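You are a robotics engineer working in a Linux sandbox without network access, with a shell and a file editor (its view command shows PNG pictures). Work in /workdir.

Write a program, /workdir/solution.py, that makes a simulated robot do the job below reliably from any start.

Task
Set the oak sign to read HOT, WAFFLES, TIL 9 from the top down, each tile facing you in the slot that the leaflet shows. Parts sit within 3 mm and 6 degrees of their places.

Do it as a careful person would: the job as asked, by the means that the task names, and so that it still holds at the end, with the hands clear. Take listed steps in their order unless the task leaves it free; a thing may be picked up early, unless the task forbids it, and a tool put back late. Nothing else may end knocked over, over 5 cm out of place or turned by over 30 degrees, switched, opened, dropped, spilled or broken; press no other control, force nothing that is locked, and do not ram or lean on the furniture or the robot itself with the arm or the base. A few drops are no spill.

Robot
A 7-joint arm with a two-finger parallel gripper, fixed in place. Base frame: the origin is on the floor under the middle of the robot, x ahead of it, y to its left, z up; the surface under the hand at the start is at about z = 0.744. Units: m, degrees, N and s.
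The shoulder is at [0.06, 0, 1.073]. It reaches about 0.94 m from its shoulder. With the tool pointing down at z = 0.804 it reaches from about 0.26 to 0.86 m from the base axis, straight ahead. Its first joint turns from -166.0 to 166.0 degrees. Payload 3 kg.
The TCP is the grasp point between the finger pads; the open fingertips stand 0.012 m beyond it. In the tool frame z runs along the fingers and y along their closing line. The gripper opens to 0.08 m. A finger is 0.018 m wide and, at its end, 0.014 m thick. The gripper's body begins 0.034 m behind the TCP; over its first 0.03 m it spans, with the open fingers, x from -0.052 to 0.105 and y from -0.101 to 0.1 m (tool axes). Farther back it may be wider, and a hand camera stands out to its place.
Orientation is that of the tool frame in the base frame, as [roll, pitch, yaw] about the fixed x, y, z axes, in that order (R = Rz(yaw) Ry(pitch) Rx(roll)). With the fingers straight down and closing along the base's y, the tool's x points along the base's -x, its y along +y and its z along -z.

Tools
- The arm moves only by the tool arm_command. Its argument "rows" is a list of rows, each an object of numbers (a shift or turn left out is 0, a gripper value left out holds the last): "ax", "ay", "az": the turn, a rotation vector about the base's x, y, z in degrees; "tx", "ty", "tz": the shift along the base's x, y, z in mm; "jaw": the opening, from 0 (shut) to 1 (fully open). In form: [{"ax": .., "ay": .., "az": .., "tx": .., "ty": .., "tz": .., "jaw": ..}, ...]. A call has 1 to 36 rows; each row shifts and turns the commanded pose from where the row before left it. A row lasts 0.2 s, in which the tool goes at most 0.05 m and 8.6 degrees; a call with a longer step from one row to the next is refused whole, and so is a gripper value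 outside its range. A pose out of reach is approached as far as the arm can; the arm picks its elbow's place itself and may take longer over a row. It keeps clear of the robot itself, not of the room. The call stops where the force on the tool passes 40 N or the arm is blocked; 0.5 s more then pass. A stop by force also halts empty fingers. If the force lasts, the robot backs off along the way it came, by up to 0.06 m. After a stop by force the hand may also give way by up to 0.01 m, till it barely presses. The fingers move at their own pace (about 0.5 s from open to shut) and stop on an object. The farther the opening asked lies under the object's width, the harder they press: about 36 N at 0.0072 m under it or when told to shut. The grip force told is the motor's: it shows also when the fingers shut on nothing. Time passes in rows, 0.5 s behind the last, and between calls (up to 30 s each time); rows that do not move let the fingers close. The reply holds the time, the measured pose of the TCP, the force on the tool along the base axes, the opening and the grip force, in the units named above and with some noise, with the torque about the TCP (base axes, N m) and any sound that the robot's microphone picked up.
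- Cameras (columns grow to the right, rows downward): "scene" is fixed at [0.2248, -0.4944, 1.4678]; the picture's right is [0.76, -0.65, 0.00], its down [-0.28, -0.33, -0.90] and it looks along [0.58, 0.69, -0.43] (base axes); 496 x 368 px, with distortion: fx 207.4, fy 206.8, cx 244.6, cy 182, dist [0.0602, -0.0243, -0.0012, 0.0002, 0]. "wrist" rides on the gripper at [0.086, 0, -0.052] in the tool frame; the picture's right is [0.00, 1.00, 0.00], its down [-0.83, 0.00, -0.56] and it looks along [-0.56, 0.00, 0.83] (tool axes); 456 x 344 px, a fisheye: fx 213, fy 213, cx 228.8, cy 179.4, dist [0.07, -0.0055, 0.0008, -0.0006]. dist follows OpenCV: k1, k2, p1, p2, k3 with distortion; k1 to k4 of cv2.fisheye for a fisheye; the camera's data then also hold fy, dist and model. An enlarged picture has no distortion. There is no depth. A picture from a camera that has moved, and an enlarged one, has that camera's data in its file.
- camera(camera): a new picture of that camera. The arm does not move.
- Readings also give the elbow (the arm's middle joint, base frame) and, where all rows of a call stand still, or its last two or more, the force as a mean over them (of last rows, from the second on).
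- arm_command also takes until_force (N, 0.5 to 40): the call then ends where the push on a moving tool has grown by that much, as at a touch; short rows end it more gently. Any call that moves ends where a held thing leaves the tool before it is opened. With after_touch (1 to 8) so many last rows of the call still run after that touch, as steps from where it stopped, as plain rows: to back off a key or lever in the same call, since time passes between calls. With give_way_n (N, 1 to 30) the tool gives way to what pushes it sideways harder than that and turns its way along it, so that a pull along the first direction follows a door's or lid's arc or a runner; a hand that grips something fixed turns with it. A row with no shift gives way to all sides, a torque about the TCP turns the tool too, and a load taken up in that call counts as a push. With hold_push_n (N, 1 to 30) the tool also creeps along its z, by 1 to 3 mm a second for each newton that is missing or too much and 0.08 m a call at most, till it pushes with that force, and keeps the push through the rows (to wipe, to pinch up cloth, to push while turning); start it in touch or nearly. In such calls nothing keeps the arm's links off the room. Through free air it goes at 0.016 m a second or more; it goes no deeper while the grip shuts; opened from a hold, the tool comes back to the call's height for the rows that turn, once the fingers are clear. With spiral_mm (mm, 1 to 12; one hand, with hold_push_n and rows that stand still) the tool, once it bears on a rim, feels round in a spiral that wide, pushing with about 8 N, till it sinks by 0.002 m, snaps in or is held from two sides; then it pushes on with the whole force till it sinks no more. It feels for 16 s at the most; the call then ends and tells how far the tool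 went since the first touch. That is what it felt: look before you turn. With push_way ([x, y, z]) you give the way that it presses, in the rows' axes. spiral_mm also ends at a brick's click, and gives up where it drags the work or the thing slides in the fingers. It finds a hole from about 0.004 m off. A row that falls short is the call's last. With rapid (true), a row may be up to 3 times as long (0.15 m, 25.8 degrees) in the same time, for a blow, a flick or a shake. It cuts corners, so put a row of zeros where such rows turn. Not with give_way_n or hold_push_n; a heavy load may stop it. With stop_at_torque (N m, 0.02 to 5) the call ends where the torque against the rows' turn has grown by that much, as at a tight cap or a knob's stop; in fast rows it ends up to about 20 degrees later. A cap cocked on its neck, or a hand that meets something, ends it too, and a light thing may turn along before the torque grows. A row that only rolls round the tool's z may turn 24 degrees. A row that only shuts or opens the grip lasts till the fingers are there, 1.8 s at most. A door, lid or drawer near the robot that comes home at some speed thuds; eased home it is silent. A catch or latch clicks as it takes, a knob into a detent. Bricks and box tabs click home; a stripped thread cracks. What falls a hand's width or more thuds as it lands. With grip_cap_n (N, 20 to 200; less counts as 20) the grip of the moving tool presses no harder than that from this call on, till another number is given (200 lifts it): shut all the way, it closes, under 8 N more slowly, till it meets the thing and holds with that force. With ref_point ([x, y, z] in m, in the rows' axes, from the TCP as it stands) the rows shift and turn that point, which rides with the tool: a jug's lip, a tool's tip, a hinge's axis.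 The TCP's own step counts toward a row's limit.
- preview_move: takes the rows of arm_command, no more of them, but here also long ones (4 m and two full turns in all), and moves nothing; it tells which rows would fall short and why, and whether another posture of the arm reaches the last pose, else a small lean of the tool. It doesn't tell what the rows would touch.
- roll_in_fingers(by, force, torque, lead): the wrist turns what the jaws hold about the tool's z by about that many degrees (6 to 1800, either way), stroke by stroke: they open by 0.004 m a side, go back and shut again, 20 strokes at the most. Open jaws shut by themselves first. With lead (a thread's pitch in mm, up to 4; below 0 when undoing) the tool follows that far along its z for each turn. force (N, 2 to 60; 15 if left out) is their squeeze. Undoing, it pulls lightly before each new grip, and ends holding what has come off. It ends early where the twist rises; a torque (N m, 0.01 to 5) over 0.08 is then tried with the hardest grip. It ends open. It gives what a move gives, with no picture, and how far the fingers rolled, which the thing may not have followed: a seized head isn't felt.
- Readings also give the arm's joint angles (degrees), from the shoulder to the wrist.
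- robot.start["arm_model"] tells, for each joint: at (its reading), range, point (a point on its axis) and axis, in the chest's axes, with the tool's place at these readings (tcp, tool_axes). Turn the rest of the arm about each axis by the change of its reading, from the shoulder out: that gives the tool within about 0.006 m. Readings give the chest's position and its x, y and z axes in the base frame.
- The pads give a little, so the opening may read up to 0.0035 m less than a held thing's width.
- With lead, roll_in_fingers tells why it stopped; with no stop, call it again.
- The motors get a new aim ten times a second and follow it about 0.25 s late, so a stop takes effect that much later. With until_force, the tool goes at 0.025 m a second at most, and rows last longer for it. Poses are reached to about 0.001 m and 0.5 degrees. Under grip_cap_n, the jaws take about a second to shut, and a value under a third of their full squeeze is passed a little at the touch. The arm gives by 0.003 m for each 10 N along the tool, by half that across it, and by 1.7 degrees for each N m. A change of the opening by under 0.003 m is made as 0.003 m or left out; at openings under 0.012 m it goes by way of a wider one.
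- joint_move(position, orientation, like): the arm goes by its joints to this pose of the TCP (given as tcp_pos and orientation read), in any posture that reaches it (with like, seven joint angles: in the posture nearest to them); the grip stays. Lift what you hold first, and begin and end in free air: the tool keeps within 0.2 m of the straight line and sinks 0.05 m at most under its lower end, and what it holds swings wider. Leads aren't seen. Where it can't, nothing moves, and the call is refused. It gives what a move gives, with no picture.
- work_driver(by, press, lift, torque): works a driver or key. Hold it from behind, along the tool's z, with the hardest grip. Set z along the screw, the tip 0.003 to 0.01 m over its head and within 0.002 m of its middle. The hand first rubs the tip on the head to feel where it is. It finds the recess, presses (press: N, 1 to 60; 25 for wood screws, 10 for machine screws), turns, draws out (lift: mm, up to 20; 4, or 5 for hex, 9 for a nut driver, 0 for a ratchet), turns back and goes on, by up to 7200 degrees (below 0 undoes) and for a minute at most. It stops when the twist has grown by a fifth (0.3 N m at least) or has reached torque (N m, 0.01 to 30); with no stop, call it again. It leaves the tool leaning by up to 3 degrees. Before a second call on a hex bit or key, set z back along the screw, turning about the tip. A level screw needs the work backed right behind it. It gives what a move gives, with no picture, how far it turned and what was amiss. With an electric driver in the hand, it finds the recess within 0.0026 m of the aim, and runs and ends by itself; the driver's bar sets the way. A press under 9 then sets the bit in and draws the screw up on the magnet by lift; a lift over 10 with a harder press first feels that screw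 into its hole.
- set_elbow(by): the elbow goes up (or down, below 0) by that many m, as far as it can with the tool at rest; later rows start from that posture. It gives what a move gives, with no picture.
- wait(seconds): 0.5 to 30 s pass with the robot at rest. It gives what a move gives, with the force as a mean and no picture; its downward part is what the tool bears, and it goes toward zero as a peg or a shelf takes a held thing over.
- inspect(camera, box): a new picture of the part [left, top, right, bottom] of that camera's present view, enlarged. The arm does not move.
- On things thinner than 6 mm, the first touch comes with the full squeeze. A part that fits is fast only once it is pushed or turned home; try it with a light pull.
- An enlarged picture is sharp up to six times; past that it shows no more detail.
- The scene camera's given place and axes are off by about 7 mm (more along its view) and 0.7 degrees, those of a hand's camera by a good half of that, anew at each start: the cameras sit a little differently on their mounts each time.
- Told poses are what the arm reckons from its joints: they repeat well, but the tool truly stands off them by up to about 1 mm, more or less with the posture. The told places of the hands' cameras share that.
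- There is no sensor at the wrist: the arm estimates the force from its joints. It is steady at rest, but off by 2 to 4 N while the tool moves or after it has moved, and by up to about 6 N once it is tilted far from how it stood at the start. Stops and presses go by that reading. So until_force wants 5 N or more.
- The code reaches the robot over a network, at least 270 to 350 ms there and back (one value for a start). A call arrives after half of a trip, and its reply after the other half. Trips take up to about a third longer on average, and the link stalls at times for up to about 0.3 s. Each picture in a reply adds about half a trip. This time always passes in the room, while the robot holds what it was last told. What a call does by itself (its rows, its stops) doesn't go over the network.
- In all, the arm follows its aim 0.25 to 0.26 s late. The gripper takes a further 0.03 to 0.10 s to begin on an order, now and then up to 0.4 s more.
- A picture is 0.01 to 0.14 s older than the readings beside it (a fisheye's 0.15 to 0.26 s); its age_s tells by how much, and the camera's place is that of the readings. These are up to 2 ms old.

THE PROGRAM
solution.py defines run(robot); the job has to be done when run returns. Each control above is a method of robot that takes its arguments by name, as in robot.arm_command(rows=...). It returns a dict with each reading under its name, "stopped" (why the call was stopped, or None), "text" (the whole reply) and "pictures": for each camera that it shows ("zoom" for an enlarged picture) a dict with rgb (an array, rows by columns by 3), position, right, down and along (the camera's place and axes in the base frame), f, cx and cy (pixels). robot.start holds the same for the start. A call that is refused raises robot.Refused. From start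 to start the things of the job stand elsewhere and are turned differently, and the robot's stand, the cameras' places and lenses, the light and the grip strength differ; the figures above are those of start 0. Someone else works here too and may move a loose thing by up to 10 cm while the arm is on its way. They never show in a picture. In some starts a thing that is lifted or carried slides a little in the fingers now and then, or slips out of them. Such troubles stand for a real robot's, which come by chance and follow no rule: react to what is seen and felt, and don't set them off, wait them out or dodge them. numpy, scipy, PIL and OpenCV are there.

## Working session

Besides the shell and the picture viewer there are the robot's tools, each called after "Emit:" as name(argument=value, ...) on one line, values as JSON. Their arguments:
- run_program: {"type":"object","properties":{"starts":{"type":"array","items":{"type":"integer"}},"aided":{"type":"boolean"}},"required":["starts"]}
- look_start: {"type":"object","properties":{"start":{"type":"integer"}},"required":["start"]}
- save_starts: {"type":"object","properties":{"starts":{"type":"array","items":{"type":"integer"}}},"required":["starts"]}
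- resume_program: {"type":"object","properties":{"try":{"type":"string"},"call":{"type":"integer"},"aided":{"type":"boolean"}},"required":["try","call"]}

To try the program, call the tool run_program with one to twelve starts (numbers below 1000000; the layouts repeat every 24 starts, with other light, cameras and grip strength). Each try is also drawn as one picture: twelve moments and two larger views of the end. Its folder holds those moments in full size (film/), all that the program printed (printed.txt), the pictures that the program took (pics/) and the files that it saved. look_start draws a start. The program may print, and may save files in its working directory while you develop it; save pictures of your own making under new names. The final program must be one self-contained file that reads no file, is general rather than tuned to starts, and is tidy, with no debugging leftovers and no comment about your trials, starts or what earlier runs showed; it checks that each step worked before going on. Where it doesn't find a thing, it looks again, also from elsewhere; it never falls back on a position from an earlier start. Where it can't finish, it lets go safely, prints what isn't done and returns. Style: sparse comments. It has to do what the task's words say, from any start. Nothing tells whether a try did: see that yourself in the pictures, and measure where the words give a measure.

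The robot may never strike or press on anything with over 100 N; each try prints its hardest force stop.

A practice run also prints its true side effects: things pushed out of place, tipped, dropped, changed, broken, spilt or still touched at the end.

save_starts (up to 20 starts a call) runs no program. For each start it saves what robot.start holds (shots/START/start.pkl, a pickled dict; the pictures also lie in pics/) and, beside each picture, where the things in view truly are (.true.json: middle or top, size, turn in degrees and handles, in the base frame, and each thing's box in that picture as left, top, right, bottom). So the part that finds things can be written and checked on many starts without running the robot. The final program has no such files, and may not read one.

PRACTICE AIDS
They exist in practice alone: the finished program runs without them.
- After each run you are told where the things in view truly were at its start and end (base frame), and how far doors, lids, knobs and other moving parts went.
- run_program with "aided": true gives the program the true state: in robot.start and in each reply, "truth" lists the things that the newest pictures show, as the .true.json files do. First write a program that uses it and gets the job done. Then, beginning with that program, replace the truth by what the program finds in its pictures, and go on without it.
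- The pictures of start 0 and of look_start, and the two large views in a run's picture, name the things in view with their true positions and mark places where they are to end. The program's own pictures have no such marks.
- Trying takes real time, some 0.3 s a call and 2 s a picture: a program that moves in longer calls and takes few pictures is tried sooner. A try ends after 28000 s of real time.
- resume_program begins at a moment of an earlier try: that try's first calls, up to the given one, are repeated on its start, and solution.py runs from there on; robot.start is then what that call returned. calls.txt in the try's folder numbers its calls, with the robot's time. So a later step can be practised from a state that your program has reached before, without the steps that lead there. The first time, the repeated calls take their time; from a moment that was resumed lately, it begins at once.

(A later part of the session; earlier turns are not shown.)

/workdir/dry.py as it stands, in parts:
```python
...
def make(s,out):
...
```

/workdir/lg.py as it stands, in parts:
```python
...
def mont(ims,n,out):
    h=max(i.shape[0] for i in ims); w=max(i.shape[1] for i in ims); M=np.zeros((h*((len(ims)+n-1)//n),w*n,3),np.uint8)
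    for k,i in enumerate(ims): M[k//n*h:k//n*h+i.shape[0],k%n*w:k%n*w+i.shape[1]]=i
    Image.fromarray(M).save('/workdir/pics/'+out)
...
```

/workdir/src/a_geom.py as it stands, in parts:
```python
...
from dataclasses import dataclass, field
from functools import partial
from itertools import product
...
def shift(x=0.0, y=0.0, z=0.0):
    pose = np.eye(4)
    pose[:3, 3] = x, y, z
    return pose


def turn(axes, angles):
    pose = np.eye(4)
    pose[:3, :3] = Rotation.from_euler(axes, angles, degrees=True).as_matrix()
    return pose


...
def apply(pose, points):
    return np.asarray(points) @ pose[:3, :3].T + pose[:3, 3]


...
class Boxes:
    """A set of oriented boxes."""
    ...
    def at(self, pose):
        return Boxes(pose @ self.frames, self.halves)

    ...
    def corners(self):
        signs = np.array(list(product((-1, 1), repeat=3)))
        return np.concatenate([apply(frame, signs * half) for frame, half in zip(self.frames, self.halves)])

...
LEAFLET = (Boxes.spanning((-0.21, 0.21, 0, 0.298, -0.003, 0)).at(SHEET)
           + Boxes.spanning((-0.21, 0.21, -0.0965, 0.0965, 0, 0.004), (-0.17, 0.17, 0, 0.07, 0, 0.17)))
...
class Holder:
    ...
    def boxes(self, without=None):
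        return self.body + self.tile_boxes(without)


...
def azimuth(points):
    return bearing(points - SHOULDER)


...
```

```bash
cd /workdir && cat src/e_plan.py
```

```text
# ---------------------------------------------------------------- planning

CLEAR = 0.0025
PLAY = 0.008  # by which the fingers open round a thing
REGRIP_COST, OUT_OF_REACH_COST = 7.0, 14.0


def ranked(choices):
    costs, poses = zip(*sorted(choices, key=lambda choice: choice[0]))
    return np.array(costs), np.array(poses)


# Tool poses in a tile's frame: the side of the camera, the tilt, the shift along the tile, and the depth of the grip.
TILTS = (0, 8, -8, 16, -16, 23, -23, 30, -30)
GRASP_COSTS, GRASPS = ranked(
    ((tilt / 14) ** 2 + abs(along) / 8 + ((20 - deep) / 7) ** 2,
     shift(along / 1000, 0, TILE_HEIGHT - deep / 1000) @ turn("y", tilt) @ shift(z=FINGERTIP) @ turn("z", side) @ DOWN)
    for side, tilt, along, deep in product((0, 180), TILTS, (0, 6, -6), (20, 16, 13, 11)))

# Poses in which a tile is let go, in its seat's frame. Leaning forward and only part of the way in, it keeps
# the hand off the rows above. The last is kept for a tile that sits badly in the fingers.
ENTRY_COSTS, ENTRIES = ranked(
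    ((lean / 6) ** 2 + ((11 - deep) / 5) ** 2, shift(z=TAB - deep / 2000) @ turn("x", lean) @ shift(z=-deep / 2000))
    for lean, deep in ((0, 11), (3, 11), (3, 8), (6, 7), (6, 5), (8, 5), (9, 3.5)))

# Grips across the stand's top tier, in the stand's frame.
STAND_GRIPS = np.array([shift(x, 0.05, 0.084) @ turn("y", tilt) @ shift(z=FINGERTIP) @ turn("z", side) @ DOWN
                        for x, tilt, side in product((0, 0.066, -0.066, 0.13, -0.13), (0, 15, -15), (0, 180))])
TIER = 0.05


def loose_grasps(pose):
    """Costs, tool poses and openings for taking a tile however it lies: across its width, faces or length."""
    holds = ([(0, 0, z) for z in (0.046, 0.035, 0.022)],
             [(x, 0, z) for x in (-0.009, 0, 0.009) for z in (0.049, 0.034, 0.02)] + [(0, 0, 0.008)],
             [(x, 0, TILE_HEIGHT / 2) for x in (0, 0.007, -0.007)])
    for axis, points in enumerate(holds):
        for levelled in ((1, 0.5, 0) if abs(pose[2, axis]) > 0.05 else (1,)):
            for askew, side in product((0, 18, -18), (1, -1)):
                closing = side * apply(turn("z", askew), unit(pose[:3, axis] * [1, 1, levelled]))
                misfit = np.degrees(np.arccos(min(abs(closing @ pose[:3, axis]), 1)))
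                if misfit > 30 or abs(closing[2]) > 0.6:
                    continue
                upright = np.eye(4)
                ahead = unit(np.cross(closing, [0, 0, -1]))
                upright[:3, :3] = np.c_[ahead, closing, np.cross(ahead, closing)]
                extent = width(inv(upright) @ pose)
                for play in (0.012, 0.005):
                    choices = []
                    for tilt, point, deep in product((0, 15, -15, 27, -27, 37, -37, 47, -47), points, (0.002, 0.007)):
                        lowest = FINGERTIP * np.cos(np.radians(tilt)) + 0.009 * np.sin(np.radians(abs(tilt)))
                        tool = shift(*apply(pose, point)) @ shift(z=lowest - deep) @ upright @ turn("y", tilt)
                        off_middle = 40 * norm(np.subtract(point, TILE_MIDDLE[:3, 3]))
                        choices.append(((tilt / 35) ** 2 + (misfit / 10) ** 2 + off_middle + 0.012 / play - 100 * deep, tool))
                    yield *ranked(choices), min(extent + play, FULL_OPENING), misfit < 3 and axis < 2


def effort(tools, opening, obstacles, clear=CLEAR):
    """The cost of taking tool poses and coming down to them; infinite where it cannot be done."""
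    flat = tools.reshape(-1, 4, 4)
    shape = (PALM + CAMERA).grown(CLEAR - clear) + fingers(opening)
    ok = clearance(flat, shape, obstacles) >= clear
    ok[ok] = clearance(shift(z=0.02) @ flat[ok], shape, obstacles) >= clear
    costs = np.full(len(flat), np.inf)
    posture = Posture(flat[ok])
    costs[ok] = 50 * np.maximum(posture.stretch - 0.685, 0) + 0.1 * np.maximum(abs(posture.roll) - 150, 0)
    return costs.reshape(tools.shape[:-2])


def varied(costs, tools):
    """The cheapest choice for each way that the tool can point."""
    chosen = {}
    for k in np.argsort(costs)[:np.isfinite(costs).sum()]:
        chosen.setdefault(tuple(np.round(tools[k, 0, [0, 2]], 2)), k)
    return costs[list(chosen.values())], tools[list(chosen.values())]


@cache
def sign_entries(target):
    """Costs and tool poses in the stand's frame, by entry and grasp, that keep clear of the finished sign."""
    stand = new_stand()
    stand.tiles = WANTED
    tools = stand.seat(target) @ ENTRIES[:-1, None] @ GRASPS
    room = hand(TILE_THICK + PLAY).gap(tools.reshape(-1, 4, 4), stand.boxes(target)).reshape(tools.shape[:2])
    return np.where(room >= CLEAR + 0.0005, ENTRY_COSTS[:-1, None], np.inf), tools


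class Planner:
    """Chooses grips, slots and places; it moves nothing."""

    def __init__(self, scene):
        self.scene, self.stand = scene, scene.stand

    def pick_costs(self, holder, slot, facing):
        tools = holder.pose @ holder.seat(slot, facing) @ GRASPS
        return GRASP_COSTS + effort(tools, PICK_OPENING, self.scene.obstacles(holder, slot))

    def setting_costs(self, target):
        """By grasp, the cost of setting a tile into a slot of the sign."""
        if target is None:
            return np.zeros(len(GRASPS))
        costs, tools = sign_entries(target)
        costs, ok = costs.copy(), np.isfinite(costs)
        costs[ok] += effort(self.stand.pose @ tools[ok], TILE_THICK + PLAY, self.scene.obstacles(self.stand, target))
        return costs.min(0)

    def entry(self, holder, slot, facing, held):
        """The pose in its holder's frame in which to let the held tile go, or None."""
        poses = holder.seat(slot, facing) @ ENTRIES
        for obstacles in (self.scene.obstacles(holder, slot).grown(slack) for slack in (0, -0.0015)):
            costs = ENTRY_COSTS + effort(holder.pose @ poses @ inv(held), width(held) + PLAY, obstacles)
            if np.isfinite(costs.min()):
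                return poses[costs.argmin()]
        return None

    def parking_places(self, target):
        """Free slots from which a tile could be taken to the target, each with the cost of that."""
        onward = self.setting_costs(target)
        places = [(holder, slot, facing) for holder in self.scene.holders for slot in range(7 if holder is self.stand else 9)
                  for facing in FACINGS if slot not in holder.tiles and not (holder is self.stand and slot in WANTED)]
        costs = {place: (self.pick_costs(*place) + onward).min() + 2 * (place[0] is self.stand) for place in places}
        return {place: cost for place, cost in costs.items() if np.isfinite(cost)}

    def parking_costs(self, places, grasps):
        """By place and grasp, the cost of standing a tile there."""
        opening = width(inv(grasps[0])) + PLAY + 0.002
        return np.reshape([cost + effort(holder.pose @ holder.seat(slot, facing) @ ENTRIES[0] @ grasps, opening,
                                         self.scene.obstacles(holder, slot).grown(0.002))
                           for (holder, slot, facing), cost in places.items()], (len(places), len(grasps)))

    def parking(self, held, target, near):
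        places = self.parking_places(target)
        costs = self.parking_costs(places, inv(held)[None])[:, 0]
        costs += [5 * norm(apply(holder.pose, holder.mouths[slot]) - near) for holder, slot, _ in places]
        return list(places)[costs.argmin()] if np.isfinite(costs.min(initial=np.inf)) else None

    def loose_grasp(self, pose, failed):
        """The tool pose and opening for a loose tile, if possible such that it can be stood in a slot; or None."""
        obstacles, places = self.scene.ground() + self.scene.dark(), self.parking_places(None)
        best, least = None, np.inf
        for costs, tools, opening, true in loose_grasps(pose):
            costs = costs + effort(tools, opening, obstacles + TILE.at(pose), clear=0.0008)
            ok = np.flatnonzero(np.isfinite(costs))
            costs[ok] += [4 + 5 * sum(apart(tools[k], tool, 0.03) < 0.015 for tool in failed) for k in ok]
            if true and len(ok) and costs.min() - 4 < least:
                costs[ok] -= 4 * np.isfinite(self.parking_costs(places, inv(pose) @ tools[ok])).any(0)
            if costs.min() < least:
                best, least = (tools[costs.argmin()], opening), costs.min()
        return best

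    def laying(self, held, near):
        """A tool pose that lays the held tile on the free table so that it can be taken and stood up; or None."""
        scene = self.scene
        spots = square(0.5, 0.025).reshape(-1, 3) + [*near[:2], scene.table + TILE_THICK / 2]
        room = np.minimum(scene.around().distance(spots).min(1), scene.inside_table(spots) + 0.04)
        costs = norm(spots - near, axis=1) + 30 * (np.maximum(0.11 - room, 0) + np.maximum(radius(spots) - 0.66, 0))
        spots = spots[[k for k in np.argsort(costs) if room[k] > 0.05 and 0.35 < radius(spots[k]) < 0.78]]
        yaws = np.array([turn("z", yaw) for yaw in range(0, 360, 30)])
        flat = turn("x", 90) @ inv(TILE_MIDDLE)
        retake = shift(0, -0.014, 0.0128) @ turn("x", 47) @ turn("z", 90) @ DOWN
        leans = (0, 20, -20, 40, -40, 65, -65)
        lean_costs, lying = ranked(((lean / 20) ** 2, turn(axis, lean) @ flat @ turn("z", side))
                                   for axis, lean, side in product("xy", leans, (0, 180)))
        lying = np.array([shift(z=-0.001 - (TILE.at(pose) + fingers(width(held) + 0.02).at(pose @ inv(held))).corners()[:, 2].min()) @ pose
                          for pose in lying])
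        best, least = None, np.inf
        for rank, spot in enumerate(spots[:150]):
            if 0.02 * rank > least:
                break
            places = shift(*spot) @ yaws
            again = effort(places @ retake, 0.07, scene.around().grown(0.008) + scene.table_box(), clear=0.0008)
            tools = places[:, None] @ lying @ inv(held)
            costs = (effort(tools, min(width(held) + 0.02, FULL_OPENING), scene.obstacles(), clear=0.0008)
                     + lean_costs + np.minimum(np.maximum(again, np.roll(again, 1) / 2), 6)[:, None] + 0.02 * rank)
            if costs.min() < least:
                best, least = tools.reshape(-1, 4, 4)[costs.argmin()], costs.min()
        return best

    def handles(self, holder):
        """Costs, tool poses in the holder's frame and the opening for sliding it by its top tier or by a tile."""
        if holder is self.stand:
            ok = hand(TIER + PLAY).gap(STAND_GRIPS, holder.boxes()) >= CLEAR
            return 4 * abs(STAND_GRIPS[ok, 0, 2]), STAND_GRIPS[ok], TIER + PLAY
        choices = [varied(np.where(hand(PICK_OPENING).gap(holder.seat(slot) @ GRASPS, holder.boxes(slot)) >= CLEAR,
                                   GRASP_COSTS / 2, np.inf), holder.seat(slot) @ GRASPS)
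                   for slot, tile in holder.tiles.items() if tile.letter != "?"]
        costs, tools = map(np.concatenate, zip(*choices, (GRASP_COSTS[:0], GRASPS[:0])))
        return costs, tools, PICK_OPENING

    def slide(self, holder, uses, homeward=False):
        """The handle, opening and goal of a slide that is worth making; or None.

        Each use holds the costs and tool poses, in the holder's frame, of the ways to do one step; the first is due now.
        """
        scene, heavy = self.scene, holder is self.stand
        others = scene.around(holder)
        obstacles = others + scene.table_box()

        def drawbacks(poses, slack):
            total = np.zeros(len(poses))
            for rank, (costs, tools) in enumerate(uses):
                costs = (costs + effort(poses[:, None] @ tools, PICK_OPENING, obstacles.grown(slack))).min(1, initial=np.inf)
                total += np.minimum(costs, OUT_OF_REACH_COST if rank else 200)
            if homeward:
                total += [500 * max(apart(pose, holder.home) - 0.006, 0) for pose in poses]
            return total

        least = drawbacks(holder.pose[None], 0)[0] - (9 if heavy else 4)
        ideal = sum(costs.min(initial=OUT_OF_REACH_COST) for costs, _ in uses)
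        grip_costs, grips, opening = self.handles(holder)
        grip_costs = grip_costs + effort(holder.pose @ grips, opening, obstacles)
        if least <= ideal or not np.isfinite(grip_costs).any():
            return None
        moves = shifts((square(0.08, 0.01) if heavy or homeward else square(0.15, 0.015)).reshape(-1, 3))
        goals = moves @ (holder.home if homeward else holder.pose)
        room = min(holder.boxes().gap(holder.pose[None], others)[0] - 0.001, 0.006)
        goals = goals[(holder.boxes().gap(goals, others) >= room) & (scene.inside_table(goals[:, :3, 3]) > 0.02)]
        ways = (goals - holder.pose)[:, :3, 3]
        costs = drawbacks(goals, 0.006) + (60 if heavy else 15) * norm(ways, axis=1)
        best = None
        for k in np.argsort(costs):
            if costs[k] >= least:
                break
            poses = np.array([blend(holder.pose, goals[k], share) for share in (0.25, 0.5, 0.75, 1)])
            lever = abs(np.cross(grips[:, :3, 3] @ holder.pose[:3, :3].T, unit(ways[k]))[:, 2])
            total = costs[k] + grip_costs + (lever / 0.05) ** 2 + effort(poses[:, None] @ grips, opening, obstacles).max(0)
            if total.min() < least and holder.boxes().gap(poses, others).min() >= room:
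                best, least = (grips[total.argmin()], opening, goals[k]), total.min()
        return best

    def stand_slide(self, targets):
        uses = [varied((costs + GRASP_COSTS).ravel(), tools.reshape(-1, 4, 4)) for costs, tools in map(sign_entries, targets)]
        return self.slide(self.stand, uses, homeward=not targets)

    def rack_slide(self, rack, needs):
        """Needs are (slot, target). Before its last tile in reach is taken, a rack goes back to its place."""
        uses = []
        for slot, target in needs:
            tools = rack.seat(slot, rack.tiles[slot].facing) @ GRASPS
            ok = hand(PICK_OPENING).gap(tools, rack.boxes(slot)) >= CLEAR
            uses.append(varied(np.where(ok, GRASP_COSTS + np.minimum(self.setting_costs(target), REGRIP_COST), np.inf), tools))
        staying = np.array([rack.seat(slot) for slot in rack.tiles if slot not in dict(needs)]).reshape(-1, 1, 4, 4)
        later = effort(rack.home @ staying @ GRASPS[:2], PICK_OPENING, self.scene.around(rack))
        return self.slide(rack, uses, homeward=not needs or len(needs) == 1 and not np.isfinite(later).any())
```

```bash
cd /workdir && cat src/f_job.py; cat extra.py dev.py build.py dry.py
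```

```text
# ---------------------------------------------------------------- the job

NUDGES = ((0, 0), (0, 0), (0.002, 0.0008), (-0.002, -0.0008), (-0.002, 0.0008), (0.002, -0.0008))


class Job:
    def __init__(self, robot):
        self.arm = Arm(robot)
        self.scene = Scene(self.arm)
        self.stand, self.plan = self.scene.stand, Planner(self.scene)
        self.tile = self.target = None  # the tile that is out of its slot, and the slot of the sign that it is for
        self.last_seen = None
        self.failed_grasps = []
        self.given_up = set()

    def missing(self):
        tiles = self.stand.tiles
        return [slot for slot, letter in WANTED.items() if slot not in tiles or (tiles[slot].letter, tiles[slot].facing) != (letter, 1)]

    def moves(self):
        """What is left to do, as (holder, slot, target): row by row, and in a row the farthest tile first."""
        missing = self.missing()
        spare = [(holder, slot) for holder in self.scene.holders for slot in holder.tiles
                 if holder is not self.stand or slot in missing or slot not in WANTED]
        spare.sort(key=lambda place: -radius(apply(place[0].home, place[0].mouths[place[1]])) - (place[0] is self.stand))
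        targets = [target for target in missing if target not in self.given_up]
        moves = []
        for holder, slot in spare:
            target = next((target for target in targets if WANTED[target] == holder.tiles[slot].letter), None)
            if target is not None:
                targets.remove(target)
                moves.append((holder, slot, target))
        unread = [(holder, slot, None) for holder, slot in spare if targets and holder.tiles[slot].letter == "?"]
        return sorted(moves, key=lambda move: move[2] // 7) + unread

    # -- handling

    def approach(self, holder, tool, height, opening=None):
        """Goes over a tool pose, given in the holder's frame; False if the holder is no longer there."""
        self.scene.go(within_reach(shift(z=height) @ holder.pose @ tool)[0], opening)
        return self.scene.check(holder, tool[:3, 3] - [0, 0, 0.04]) is not None

    def take(self, tool, expected, slack=0.003, cap=200):
        """Comes down to a tool pose and shuts the fingers on something of the expected width."""
        arm, opening = self.arm, self.arm.opening
        arm.move(within_reach(shift(z=0.03) @ tool))
        arm.move([shift(z=0.018) @ tool, tool], step=0.006, until_force=12)
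        arm.grip(0, grip_cap_n=cap)
        if not max(expected - slack, 0.004) < arm.opening < expected + 0.003:
            arm.grip(opening)
            raise Trouble("the fingers did not find what they were to hold")

    def pick(self, holder, slot, grasp, target):
        arm, seat = self.arm, holder.seat(slot, holder.tiles[slot].facing)
        if self.approach(holder, seat @ grasp, 0.075, PICK_OPENING):
            self.take(holder.pose @ seat @ grasp, TILE_THICK)
            arm.held = inv(grasp)
            arm.held[[0, 2], 3] = (inv(arm.pose) @ holder.pose @ seat)[[0, 2], 3]
            self.tile, self.target = holder.tiles.pop(slot), target
            arm.rise(0.03)

    def check_grip(self, knocked):
        """Sees how the tile sits in the fingers; True if it sits as known."""
        arm = self.arm
        view = arm.look(apply(arm.pose @ arm.held, [0, 0, 0.03]), zoom=75 if arm.opening < 0.02 else 110)
        view.held, guess = Boxes(), view.tool @ arm.held
        if arm.opening < 0.02:
            pose, fit = fit_slip(guess, view, self.scene.dark(), [0.0005, 0.003, 4 if knocked else 1])
        else:
            free = 1 - abs(arm.held[1, :3])
            pose, fit = fit_tile(guess, [view], [*(0.0005 + 0.003 * free), *(7 - 6 * free)], reaches=(20, 10, 5, 3, 2),
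                                 dark=self.scene.dark() + fingers(arm.opening).at(view.tool))
        change = (inv(guess) @ pose)[:3, 3]
        if fit.share < 0.55 or (not knocked and (abs(change) < [0.0013, 0.0004, 0.002]).all()):
            return True
        arm.held = inv(view.tool) @ pose
        return False

    def insert(self, holder, slot, facing):
        """Stands the held tile in a slot; False if it would not go in."""
        arm = self.arm
        for attempt, nudge in enumerate(NUDGES):
            entry = self.plan.entry(holder, slot, facing, arm.held)
            if entry is not None:
                if not self.approach(holder, entry @ inv(arm.held), 0.05):
                    continue
                if not self.check_grip(knocked=attempt > 0):
                    entry = self.plan.entry(holder, slot, facing, arm.held)
            if entry is None:
                raise Trouble("the tile cannot be brought to its slot as it is held")
            tool = holder.pose @ shift(*nudge) @ entry @ inv(arm.held)
            mouth = holder.mouths[slot][2]
            if arm.follow([shift(z=mouth - entry[2, 3] + 0.005) @ tool], step=0.015):
                arm.follow([tool], step=0.003, until_force=8)
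            if mouth - (inv(holder.pose) @ arm.pose @ arm.held)[2, 3] > min(mouth - entry[2, 3] - 0.0012, 0.006):
                self.let_go(PLAY)
                self.check_seated(holder, slot, facing)
                return True
            arm.rise(0.025)
        return False

    def let_go(self, play):
        arm = self.arm
        self.last_seen, arm.held = (arm.pose @ arm.held @ TILE_MIDDLE)[:3, 3], None
        arm.grip(min(arm.opening + play + 0.0005, FULL_OPENING))
        arm.rise(0.06)

    def check_seated(self, holder, slot, facing):
        seat = holder.pose @ holder.seat(slot)
        view = self.arm.look(apply(seat, [0, 0, 0.035]))
        pose, fit = fit_tile(seat, [view], [0.0005, 0.0005, 0.002, 4, 0.5, 1], self.scene.ground().grown(0.001) + self.scene.dark(),
                             self.scene.dark(), shift(z=0.006), (14, 8, 4, 2))
        if fit.share > 0.45 and is_seated(pose, seat):
            self.settle(holder, slot, facing)

    def settle(self, holder, slot, facing):
        """Notes that the tile now stands in this slot, and reads it if it has been out of the hand."""
        known, tile = self.target is not None, self.tile
        self.tile = self.target = self.last_seen = None
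        self.failed_grasps = []
        holder.tiles[slot] = Tile(tile.letter, facing) if known else Tile()
        if not known:
            self.scene.read_tiles(holder, FACINGS)

    def lay_down(self):
        arm = self.arm
        tool = self.plan.laying(arm.held, arm.pose[:3, 3])
        if tool is None:
            raise Trouble("there is no free place to lay the tile")
        self.scene.go(within_reach(shift(z=0.04) @ tool)[0])
        arm.follow([tool], step=0.005, until_force=6)
        self.target = None
        self.let_go(0.02)

    def put_away(self):
        """Brings the held tile to the sign, else to a free slot for a new grip, else onto the table."""
        arm, plan = self.arm, self.plan
        place = self.stand, self.target, 1
        if self.target is None or self.target in self.stand.tiles or plan.entry(*place, arm.held) is None:
            sure = abs(arm.opening - width(arm.held)) < 0.003
            place = plan.parking(arm.held, self.target, arm.pose[:3, 3]) if sure else None
        if place is None or not self.insert(*place):
            self.lay_down()

    def retrieve(self):
        """Finds the tile that is neither in the hand nor in a known slot, and picks it up."""
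        arm, scene = self.arm, self.scene
        self.target = None
        if self.last_seen is None:
            self.last_seen = arm.pose[:3, 3]
        pose = scene.find_loose_tile(self.last_seen)
        grasp = None
        if pose is not None:
            self.last_seen = (pose @ TILE_MIDDLE)[:3, 3]
            for holder in scene.holders:
                for slot in range(len(holder.mouths)):
                    if is_seated(pose, holder.pose @ holder.seat(slot)):
                        return self.settle(holder, slot, 1)
            grasp = self.plan.loose_grasp(pose, self.failed_grasps)
        if grasp is None or len(self.failed_grasps) > 7:
            print(f"A dropped {self.tile.letter} {'was not found' if pose is None else 'could not be picked up'}.")
            self.tile, self.last_seen, self.failed_grasps = None, None, []
            return None
        tool, opening = grasp
        self.failed_grasps.append(tool)
        scene.go(within_reach(shift(z=0.07) @ tool)[0], opening)
        self.take(tool, width(inv(tool) @ pose), slack=0.03)
        arm.held, self.last_seen = squared(inv(arm.pose) @ pose), None
        return arm.rise(0.04)

    def slide(self, holder, grip, opening, goal):
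        arm, heavy = self.arm, holder is self.stand
        if not self.approach(holder, grip, 0.075, opening):
            return
        self.take(holder.pose @ grip, TIER if heavy else TILE_THICK, cap=22 if heavy else 200)
        arm.follow([blend(holder.pose, goal, share) @ grip for share in (0.25, 0.5, 0.75, 1)], step=0.006)
        moved = arm.pose @ inv(grip)
        holder.pose = level(*moved[:2, 3], self.scene.table, bearing(moved[:3, 0]))
        arm.grip(opening)
        arm.rise(0.06)
        self.scene.find_again(holder)
        self.scene.read_tiles(holder)

    # -- the order of work

    def arrange(self, holder, moves):
        """Slides the holder if these moves need that, or back to its place if there are none; True if it did."""
        if holder is self.stand:
            slide = self.plan.stand_slide([target for _, _, target in moves if target is not None])
        else:
            slide = self.plan.rack_slide(holder, [(slot, target) for source, slot, target in moves if source is holder])
        if slide:
            self.slide(holder, *slide)
        return slide is not None

    def fetch(self, moves):
        holder, slot, target = moves[0]
        if moves[-1][2] is None and self.arrange(moves[-1][0], moves):
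            return
        if target is None:
            self.given_up.update(self.missing())
            return
        if self.arrange(self.stand, moves) or (holder is not self.stand and self.arrange(holder, moves)):
            return
        picking, setting = self.plan.pick_costs(holder, slot, holder.tiles[slot].facing), self.plan.setting_costs(target)
        if target in self.stand.tiles or not np.isfinite(picking + setting).any():
            setting = self.plan.parking_costs(self.plan.parking_places(target), GRASPS).min(0, initial=np.inf)
        if np.isfinite(picking + setting).any():
            self.pick(holder, slot, GRASPS[np.argmin(picking + setting)], target)
        else:
            print(f"The {WANTED[target]} or its slot is out of reach.")
            self.given_up.add(target)

    def step(self):
        """Does what is due next; False when nothing is."""
        if self.tile and self.arm.held is None:
            self.retrieve()
        elif self.tile:
            self.put_away()
        elif self.moves():
            self.fetch(self.moves())
        else:
            return any(self.arrange(holder, []) for holder in self.scene.holders[::-1])
        return True

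    def work(self):
        self.scene.survey()
        for rack in self.scene.racks:
            self.scene.read_tiles(rack)
        troubles = 0
        for _ in range(120):
            try:
                if not self.step():
                    return
            except Trouble as trouble:
                troubles += 1
                if troubles > 15:
                    raise
                print(f"Trying again: {trouble}.")
        raise Trouble("it takes too many steps")


def run(robot):
    job = Job(robot)
    try:
        job.work()
    except Trouble as trouble:
        print(f"Stopped: {trouble}.")
    for slot in job.missing():
        print(f"Not done: {WANTED[slot]} in row {slot // 7 + 1}, slot {slot % 7 + 1}.")
_cg = Job.check_grip
def _cg2(s):
    r = _cg(s); a = s.arm; T = [t for t in _log[-1][3].get('truth', []) if 'tile' in t['name']]
    if T and a.held is not None:
        m = a.pose @ a.held @ shift(z=.0295); t = min(T, key=lambda t: norm(t['centre'] - m[:3, 3]))
        P('  inhand', t['name'], apply(inv(m), t['centre']) * 1000, 'tilt', t['tilt'], round(np.degrees(np.arccos(min(1, m[2, 2]))), 1), 'w', a.opening)
    return r
Job.check_grip = _cg2
_pl = Job.place
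def _pl2(s, t, h, k):
    try: return _pl(s, t, h, k)
    except Trouble:
        if s.arm.opening > .003: raise
        s.arm.held = None; del s.wanted[k]; P('DROPPED at', _p(s.arm.pose))
        s.scene.go(within_reach(shift(z=.08) @ s.arm.pose)[0], .08); s.arm.look(); s.arm.robot.camera(camera='scene')
Job.place = _pl2
Job.verify = lambda s, k: None


# ======== dev harness
import pickle, time, traceback, sys
np.set_printoptions(precision=1, suppress=True, linewidth=220)
_out = None; _log = []; _n = [0]
def P(*a): print(f'[{_n[0]}]', *a, file=_out, flush=True)
def _p(T): return 'None' if T is None else f'({T[0,3]*1000:.1f},{T[1,3]*1000:.1f},{T[2,3]*1000:.1f},{bearing(T[:3,0]):.1f})'
class _Robot:
    def __init__(s, r): s.r = r; s.start = r.start; s.Refused = r.Refused
    def __getattr__(s, name):
        def f(**kw):
            _n[0] += 1
            fr = sys._getframe(1); who = []
            while fr and len(who) < 4:
                if fr.f_code.co_name not in ('g', 'follow'): who.append(fr.f_code.co_name)
                fr = fr.f_back
            try: r = getattr(s.r, name)(**kw)
            except Exception as e: P('REFUSED', name, e); raise
            a = _J[0].arm if _J else None
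            if 'tcp_pos' in r and name not in ('camera', 'inspect'):
                T = shift(*r['tcp_pos']) @ turn('xyz', r['orientation']); m, w = difference(a.aim, T)
                P('   mv' if name == 'arm_command' else '   ' + name, '<'.join(who[:3]), len(kw.get('rows', [])), f"t={r['time_s']}", 'err', m * 1000, w, 'F', r['ft_force'], 'w', r['width'], 'J', np.round(r['joint angles']).astype(int), 'STOP ' + r['stopped'] if r['stopped'] else '')
                extra = [l for l in r['text'].split('\n') if 'sound' in l.lower() or 'short' in l.lower() or 'hear' in l.lower()]
                if extra: P('NOTE', extra)
            sc = _J[0].scene
            state = dict(mount=a.mount, told=a.told_mount, held=a.held, opening=a.opening, leaflet=sc.leaflet, table=sc.table, holders=[(h.name, h.pose, {k: (t.letter, t.facing) for k, t in h.tiles.items()}) for h in sc.holders])
            r2 = dict(r); r2['pictures'] = {c: dict(p, rgb=cv2.imencode('.png', np.asarray(p['rgb']))[1]) for c, p in (r.get('pictures') or {}).items()}
            _log.append((_n[0], name, who, r2, state))
            return r
        return f
_J = []
def _wrap(owner, name, show):
    f = getattr(owner, name) if owner else globals()[name]
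    def g(*a, **k):
        t = time.process_time()
        try: r = f(*a, **k)
        except Trouble as e: P('TROUBLE in', name, e); raise
        P(name, show(r, *a), f'{time.process_time()-t:.1f}s'); return r
    setattr(owner, name, g) if owner else globals().__setitem__(name, g)
_fh = fit_holder
def fit_holder(h, g, v, *a, **k):
    p, f = _fh(h, g, v, *a, **k)
    if sys._getframe(1).f_code.co_name in ('check',): P('  fit', h.name, f'{f.share:.2f} n={f.count} d={apart(p,g)*1000:.1f}', _p(p))
    return p, f
_tl = lambda h: ' '.join(f'{k}{t.letter}{"+-"[t.facing<0]}{max(t.likeness.values(),default=0):.2f}' for k, t in h.tiles.items())
_wrap(Scene, 'best_fit', lambda r, s, h, *a: f'{h.name} {_p(r[0])} {r[1]:.2f}')
_wrap(None, 'fit_leaflet', lambda r, *a: f'{_p(r[0])} {r[1]:.2f}')
_wrap(None, 'fit_mount', lambda r, *a: f'{r[0][:3,3]*1000} {_p(r[1])} {r[2].share:.2f}')
_wrap(Scene, 'read_tiles', lambda r, s, h, *a: _tl(h))
_wrap(Scene, 'find_again', lambda r, s, h, *a: f'AGAIN {h.name} {_p(h.pose)} home {_p(h.home)}')
_gs = lambda g: f'side {np.sign(g[0,0]):.0f} tilt {np.degrees(np.arcsin(g[0,2])):.0f} tip {apply(g,[0,0,FINGERTIP])[[0,2]]*1000-[0,59]}'
_wrap(Job, 'pick', lambda r, s, h, k, g, t: f'{WANTED[t]} {h.name} {k} {_gs(g)}')
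_wrap(Job, 'insert', lambda r, s, h, k, f: f'{h.name} {k} {f} -> {r} {"UNSEATED" if r and s.tile else ""}')
_wrap(Job, 'slide', lambda r, s, h, g, o, goal: f'SLIDE {h.name} grip {g[:3,3]*1000} goal {_p(goal)} got {_p(h.pose)}')
_wrap(Job, 'lay_down', lambda r, s: f'LAID {s.last_seen*1000}')
_d = lambda g, r: f'{(inv(g)@r[0])[:3,3]*1000} {difference(np.eye(4), inv(g)@r[0])[1]} {r[1].share:.2f} n={r[1].count}'
_wrap(None, 'fit_slip', lambda r, g, *a: _d(g, r))
_ft = fit_tile
def fit_tile(g, *a, **k):
    r = _ft(g, *a, **k); w = sys._getframe(1).f_code.co_name
    if w.startswith('check'): P('  ' + w, _d(g, r))
    return r
_tp = lambda T: f'{(T@shift(z=.0295))[:3,3]*1000} normal {T[:3,1]*10} up {T[:3,2]*10}'
_wrap(None, 'dark_spots', lambda r, *a: f'LOOSE {np.array(r)*1000}'.replace('\n', ''))
_wrap(None, 'find_tile', lambda r, *a: f'LOOSE {_tp(r[0])} {r[1]:.2f}')
_wrap(Planner, 'loose_grasp', lambda r, s, p, *a: 'LOOSE None' if r is None else f'LOOSE at {(inv(p)@r[0])[:3,3]*1000} closing {(inv(p)@r[0])[:3,1]*10} polar {polar(r[0])} open {r[1]*1000:.0f}')
exec(EXTRA)
_ji = Job.__init__
def _init(s, r): _ji(s, r); _J[:] = [s]
Job.__init__ = _init
_run = run
def run(robot):
    global _out
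    _out = open('out.txt', 'w'); t = time.time(); _log.clear(); _n[0] = 0
    try: _run(_Robot(robot))
    except Exception: P('CRASH', traceback.format_exc()); print('CRASH', traceback.format_exc()[-600:])
    P('END real', round(time.time() - t), 'cpu', round(time.process_time()))
    pickle.dump(_log, open('log.pkl', 'wb'))
import sys,glob
s=''.join(open(f).read().rstrip('\n')+'\n\n\n' for f in sorted(glob.glob('/workdir/src/*.py'))).rstrip('\n')+'\n'
open('/workdir/clean.py','w').write(s)
if 'final' not in sys.argv: s+='\nEXTRA='+repr(open('/workdir/extra.py').read())+open('/workdir/dev.py').read()
compile(s,'solution.py','exec'); open('/workdir/solution.py','w').write(s); print(len(s.split('\n')),'lines')
from lg import *
import sys,os,truth
def tp(s):
    T=truth.load(s); z=T[0]['foot_top_z'][0]; g=lambda t:level(*t['centre'][:2],z,t['yaw'])
    lf=[g(t) for t in T if 'leaflet' in t['name']]
    return g(T[0]),[g([t for t in T if t['name']=='letter h tile'][0]),g([t for t in T if t['name']=='letter t tile'][1])],lf[0] if lf else None
KN={1:(10,1),25:(11,25),9:(10,9),57:(11,81),13:(11,13)}
ALL=[0,1,25,2,3,4,5,101,30,79,31,8,9,33,57,10,11,12,13,38,39,16,41,18,19,20,21,46,23]
def layout(s):
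    S,R,L=tp(s)
    if s in KN: L=list(load(*KN[s]).values())[-1][4]['leaflet'].copy(); L[2,3]=S[2,3]
    if s==31: a=tp(79); L=S@inv(a[0])@a[2]
    if L is None: L=level(*(S[:2,3]+.45*unit(S[:2,3]@turn('z',50)[:2,:2])),S[2,3],0)
    return S,R,L
class Fake:
    Refused=Exception
    def __init__(s,k): s.start=truth.start(k); s.pose=shift(*s.start['tcp_pos'])@turn('xyz',s.start['orientation']); s.w=.08; s.t=0; s.expect=.007
    def arm_command(s,rows,**k):
        for r in rows:
            v=np.array([r.get(q,0) for q in ROW_KEYS]); assert norm(v[:3])<=50 and norm(v[3:])<=8.6
            s.pose=s.pose.copy(); s.pose[:3,3]+=v[:3]/1000; s.pose[:3,:3]=Rotation.from_rotvec(v[3:],degrees=True).as_matrix()@s.pose[:3,:3]
            if 'jaw' in r: s.w=r['jaw']*.08 or s.expect
        s.t+=.2*len(rows)+.9
        return dict(tcp_pos=s.pose[:3,3],orientation=Rotation.from_matrix(s.pose[:3,:3]).as_euler('xyz',degrees=True),width=s.w,ft_force=[0,0,0],stopped=None,elbow=Posture(s.pose[None]).elbow[0])
def make(s,out):
    S,R,L=layout(s); rb=Fake(s); J=Job(rb); sc=J.scene; sc.table=S[2,3]; sc.stand.pose=sc.stand.home=S; sc.leaflet=L
    for p,l in zip(R,('AEFFHILLM','OPSTTW69')):
        r=new_rack(); r.pose=r.home=p; r.tiles={k:Tile(c) for k,c in enumerate(l)}; sc.racks.append(r)
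    sc.survey=lambda:J.arm.rise(1.13-J.arm.aim[2,3]); sc.read_tiles=lambda *a:None; sc.check=lambda *a:True; sc.find_again=lambda h:None; J.check_grip=lambda knocked:True
    def seated(h,k,f):
        if not(h is sc.stand and k in WANTED): out.append(f'(park {h.name}{k})')
        J.settle(h,k,f)
    J.check_seated=seated
    tk=J.take
    def take(tool,expected,*a,**k): rb.expect=expected; tk(tool,expected,*a,**k)
    J.take=take; pk=J.pick; sl=J.slide
    def pick(h,k,g,t): a=round(np.degrees(np.arcsin(g[0,2]))); out.append(WANTED[t]+(f'{a:+d}' if abs(a)>9 else '')); pk(h,k,g,t)
    def slide(h,g,o,goal,*a): out.append(f'[{"S12"[sc.holders.index(h)]}:{norm((goal-h.pose)[:2,3])*1000:.0f}]'); sl(h,g,o,goal,*a)
    J.pick,J.slide=pick,slide
    return J
if __name__=='__main__':
  for s in list(map(int,sys.argv[1:])) or ALL:
    out=[]; J=make(s,out); t=time.time(); clean.print=lambda *a:out.append(a[0][:60]) if a[0][:60] not in out else None
    try: J.work()
    except Trouble as e: out.append(str(e))
    print(s,' '.join(out),'| missing',J.missing(),'off',[int(apart(h.pose,h.home)*1000) for h in J.scene.holders],f'{J.arm.robot.t:.0f}s cpu {time.time()-t:.0f}',flush=True)
```

```bash
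cd /workdir && cat lg.py ed.py truth.py && sed -i 's/^from functools import partial/from functools import cache, partial/' src/a_geom.py && cp extra.py extra_old.py && : > extra.py && python build.py && (OMP_NUM_THREADS=1 timeout 500 python dry.py 0 1 25 2 3 4 5 101 30 79 31 8 9 33 > d1.txt 2>&1 & OMP_NUM_THREADS=1 timeout 500 python dry.py 57 10 11 12 13 38 39 16 41 18 19 20 21 46 23 > d2.txt 2>&1; wait; cat d1.txt d2.txt)
```

```text
from clean import *
import clean,pickle,glob,time
from PIL import Image
np.set_printoptions(precision=2,suppress=True,linewidth=200)
def load(run,s):
    L=pickle.load(open(f'/workdir/runs/{run:03d}_start{s}/log.pkl','rb')); return {e[0]:e for e in L}
def view(e):
    n,name,who,r,st=e
    c,p=list(r['pictures'].items())[0]; p=dict(p,rgb=cv2.imdecode(p['rgb'],-1)); v=View(p)
    if c=='wrist' or (c=='zoom' and p['position'][2]<1.27):
        v.tool=v.camera@inv(st['told']); v.camera=v.tool@st['mount']; v.opening=st['opening']
        if st['held'] is not None: v.held=TILE.at(st['held']).grown(.001)
    return v
def holders(e):
    out=[]
    for name,pose,tiles in e[4]['holders']:
        h=new_stand() if name=='stand' else new_rack(); h.pose=h.home=pose; h.tiles={k:Tile(*t) for k,t in tiles.items()}; out.append(h)
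    return out
def draw(v,pts=None,k=2,gain=1,col=None):
    im=cv2.resize(np.uint8(255*(np.asarray(v.picture['rgb'])/255)**(1/gain)),None,fx=k,fy=k,interpolation=cv2.INTER_CUBIC)
    if pts is not None:
        for i,p in enumerate(v.project(pts)): cv2.circle(im,tuple(np.rint((p+.5)*k-.5).astype(int).tolist()),1,(0,255,0) if col is None or col[i] else (255,0,0),-1)
    return im
def mont(ims,n,out):
    h=max(i.shape[0] for i in ims); w=max(i.shape[1] for i in ims); M=np.zeros((h*((len(ims)+n-1)//n),w*n,3),np.uint8)
    for k,i in enumerate(ims): M[k//n*h:k//n*h+i.shape[0],k%n*w:k%n*w+i.shape[1]]=i
    Image.fromarray(M).save('/workdir/pics/'+out)
def overlay(e,hi,k=1.6):
    v=view(e); h=holders(e)[hi]; pose,f=fit_holder(h,h.pose,[v],height_doubt=.0002); E=holder_edges(h,pose,v,Boxes())
    px,nm,ok=find_edges(v,inv(v.camera)@pose,E,2); ok&=abs(dot(px-v.project(apply(pose,E[:,:3])),nm))<1.2
    return draw(v,apply(pose,E[:,:3]),k,1.3,ok)
class F:
    def __init__(s,n): import glob; s.n=glob.glob(f'/workdir/src/{n}*')[0] if '.' not in n else n
    def __enter__(s): s.s=open(s.n).read(); return s
    def __exit__(s,t,*a):
        if t is None: open(s.n,'w').write(s.s)
    def sub(s,a,b):
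        assert a in s.s,a
        s.s=s.s.replace(a,b)
    def span(s,a,b,new):
        i=s.s.index(a); j=s.s.index(b,i+1) if b else len(s.s); s.s=s.s[:i]+new+s.s[j:]
import json,pickle,numpy as np
def load(s):
    T={}
    for c in('scene','wrist'):
        for t in json.load(open(f'/workdir/shots/{s}/pics/000_{c}.true.json'))['things']:
            T[(t['name'],tuple(t['centre']))]=t
    return list(T.values())
def start(s): return pickle.load(open(f'/workdir/shots/{s}/start.pkl','rb'))
1774 lines
0 [1:120] H T O L F A E W F S L [1:120] I 9 T | missing [] off [0, 0, 0] 380s cpu 13
1 H O T A E F S F W L I L T 9 | missing [] off [0, 0, 0] 288s cpu 8
25 H O T A E F F L S W I L T 9 | missing [] off [0, 0, 0] 287s cpu 9
2 [1:128] H T O L F A E F W S L [1:128] I 9 T | missing [] off [0, 0, 0] 394s cpu 11
3 [S:58] T H O L [2:42] W F A S E F 9 T L I [2:42] [S:58] | missing [] off [0, 0, 0] 357s cpu 10
4 [S:63] O [1:91] H T A E F F L S W L I T 9 [1:91] [S:63] | missing [] off [0, 0, 0] 347s cpu 10
5 [1:109] H [2:62] [2:153] [S:40] O T A E F F S L W I L T [2:86] 9 [1:109] [S:40] | missing [] off [0, 0, 113] 429s cpu 22
101 [S:100] [2:101] T O H W S L F A E F 9 T L I [2:101] [S:100] | missing [] off [0, 0, 0] 385s cpu 10
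30 [S:63] [2:129] T [1:75] H O L W F S A E F The 9 or its slot is out of reach. L T [1:75] I [2:129] [S:63] | missing [19] off [0, 0, 0] 379s cpu 15
79 The H or its slot is out of reach. O T The A or its slot is out of reach. The F or its slot is out of reach. The L or its slot is out of reach. The E or its slot is out of reach. S W I-23 9 T | missing [2, 8, 9, 10, 11, 12, 17] off [0, 0, 0] 153s cpu 14
31 H O T A E F S+16 F W L I L T 9 | missing [] off [0, 0, 0] 310s cpu 8
8 [1:87] H T O L F A E F W S L [1:87] I 9 T | missing [] off [0, 0, 0] 347s cpu 11
9 O H T A E F F S L W I L T 9 | missing [] off [0, 0, 0] 317s cpu 9
33 [S:85] [1:75] H T O L F W A S E F L 9 I T [1:75] [S:85] | missing [] off [0, 0, 0] 416s cpu 11
57 [1:54] H O T A E F F L S W I L T 9 [1:54] | missing [] off [0, 0, 0] 345s cpu 13
10 T H O L W F A S+16 E F 9 L T I | missing [] off [0, 0, 0] 404s cpu 11
11 [1:76] H [2:30] T O L W F S F A E L 9 [1:76] I T [2:30] | missing [] off [0, 0, 0] 411s cpu 12
12 T H O L F W A E S F [2:47] The 9 or its slot is out of reach. The L or its slot is out of reach. The T or its slot is out of reach. The I or its slot is out of reach. [2:47] | missing [15, 16, 17, 19] off [0, 0, 0] 231s cpu 14
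13 O T H S F E W A F L T I 9 L | missing [] off [0, 0, 0] 297s cpu 8
38 [S:81] [1:81] H T O L F A W E F S L 9 [1:81] I T [S:81] | missing [] off [0, 0, 0] 367s cpu 11
39 T H O W-16 L S F F E A 9 L T I | missing [] off [0, 0, 0] 356s cpu 7
16 [S:36] [2:47] T [1:47] H O L W S+30 F F The E or its slot is out of reach. A The 9 or its slot is out of reach. L T I [2:47] [1:47] [S:36] | missing [12, 19] off [0, 0, 0] 400s cpu 17
41 [S:63] [2:75] T [1:67] H O L F W A S E F 9 L T I [2:75] [1:67] [S:63] | missing [] off [0, 0, 0] 403s cpu 12
18 [2:67] T+16 [1:109] H O L F W A The S or its slot is out of reach. The E or its slot is out of reach. F The 9 or its slot is out of reach. L T I [2:67] [1:109] | missing [12, 13, 19] off [0, 0, 0] 331s cpu 17
19 [1:85] H [2:47] T O L F W-16 A E F S L 9 [1:85] I T [2:47] | missing [] off [0, 0, 0] 376s cpu 11
20 T H O L F W A S E F 9 L T I | missing [] off [0, 0, 0] 336s cpu 8
21 [1:90] H O T A F E L F S W L I T 9 [1:90] | missing [] off [0, 0, 0] 321s cpu 9
46 [S:81] [2:54] T H O L W F S A E F 9 L T I [2:54] [S:81] | missing [] off [0, 0, 0] 530s cpu 11
23 [S:81] H T O L F W A S E F L 9 I T [S:81] | missing [] off [0, 0, 0] 389s cpu 9
```

```bash
cd /workdir && cat > top.py <<'E'
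from dry import *
def top(sc,title='',k=520):
    im=np.full((int(1.3*k),int(1.25*k),3),255,np.uint8)
    hd=azimuth(sc.stand.home[:3,3]); T=turn('z',-hd)@shift(-.06)
    px=lambda p:np.int32(np.c_[.62-apply(T,p)[:,1],1.25-apply(T,p)[:,0]]*k)
    def dr(b,c):
        for f,h in zip(b.frames,b.halves): cv2.polylines(im,[cv2.convexHull(px(Boxes([f],[h]).corners()))],True,c,1)
    for h in sc.holders: dr(h.body.at(h.home),(200,200,200)); dr(h.boxes().at(h.pose),(150,80,0))
    for h in sc.holders:
        for s,t in h.tiles.items(): cv2.putText(im,t.letter,tuple(px(apply(h.pose,h.mouths[[s]]+[0,-.015,0]))[0].tolist()),0,.4,(0,0,0))
    dr(LEAFLET.at(sc.leaflet),(0,0,255))
    for r in (.6,.735,.825): cv2.circle(im,(int(.62*k),int(1.25*k)),int(r*k),(0,200,0))
    cv2.putText(im,str(title),(10,25),0,.8,(0,0,0)); return im[:int(1.0*k)]
if __name__=='__main__':
    mont([top(make(s,[]).scene,s) for s in map(int,sys.argv[1:])],3,'o1.png')
E
python top.py 30 12 16 18 79 5
```

```text
(no output)
```

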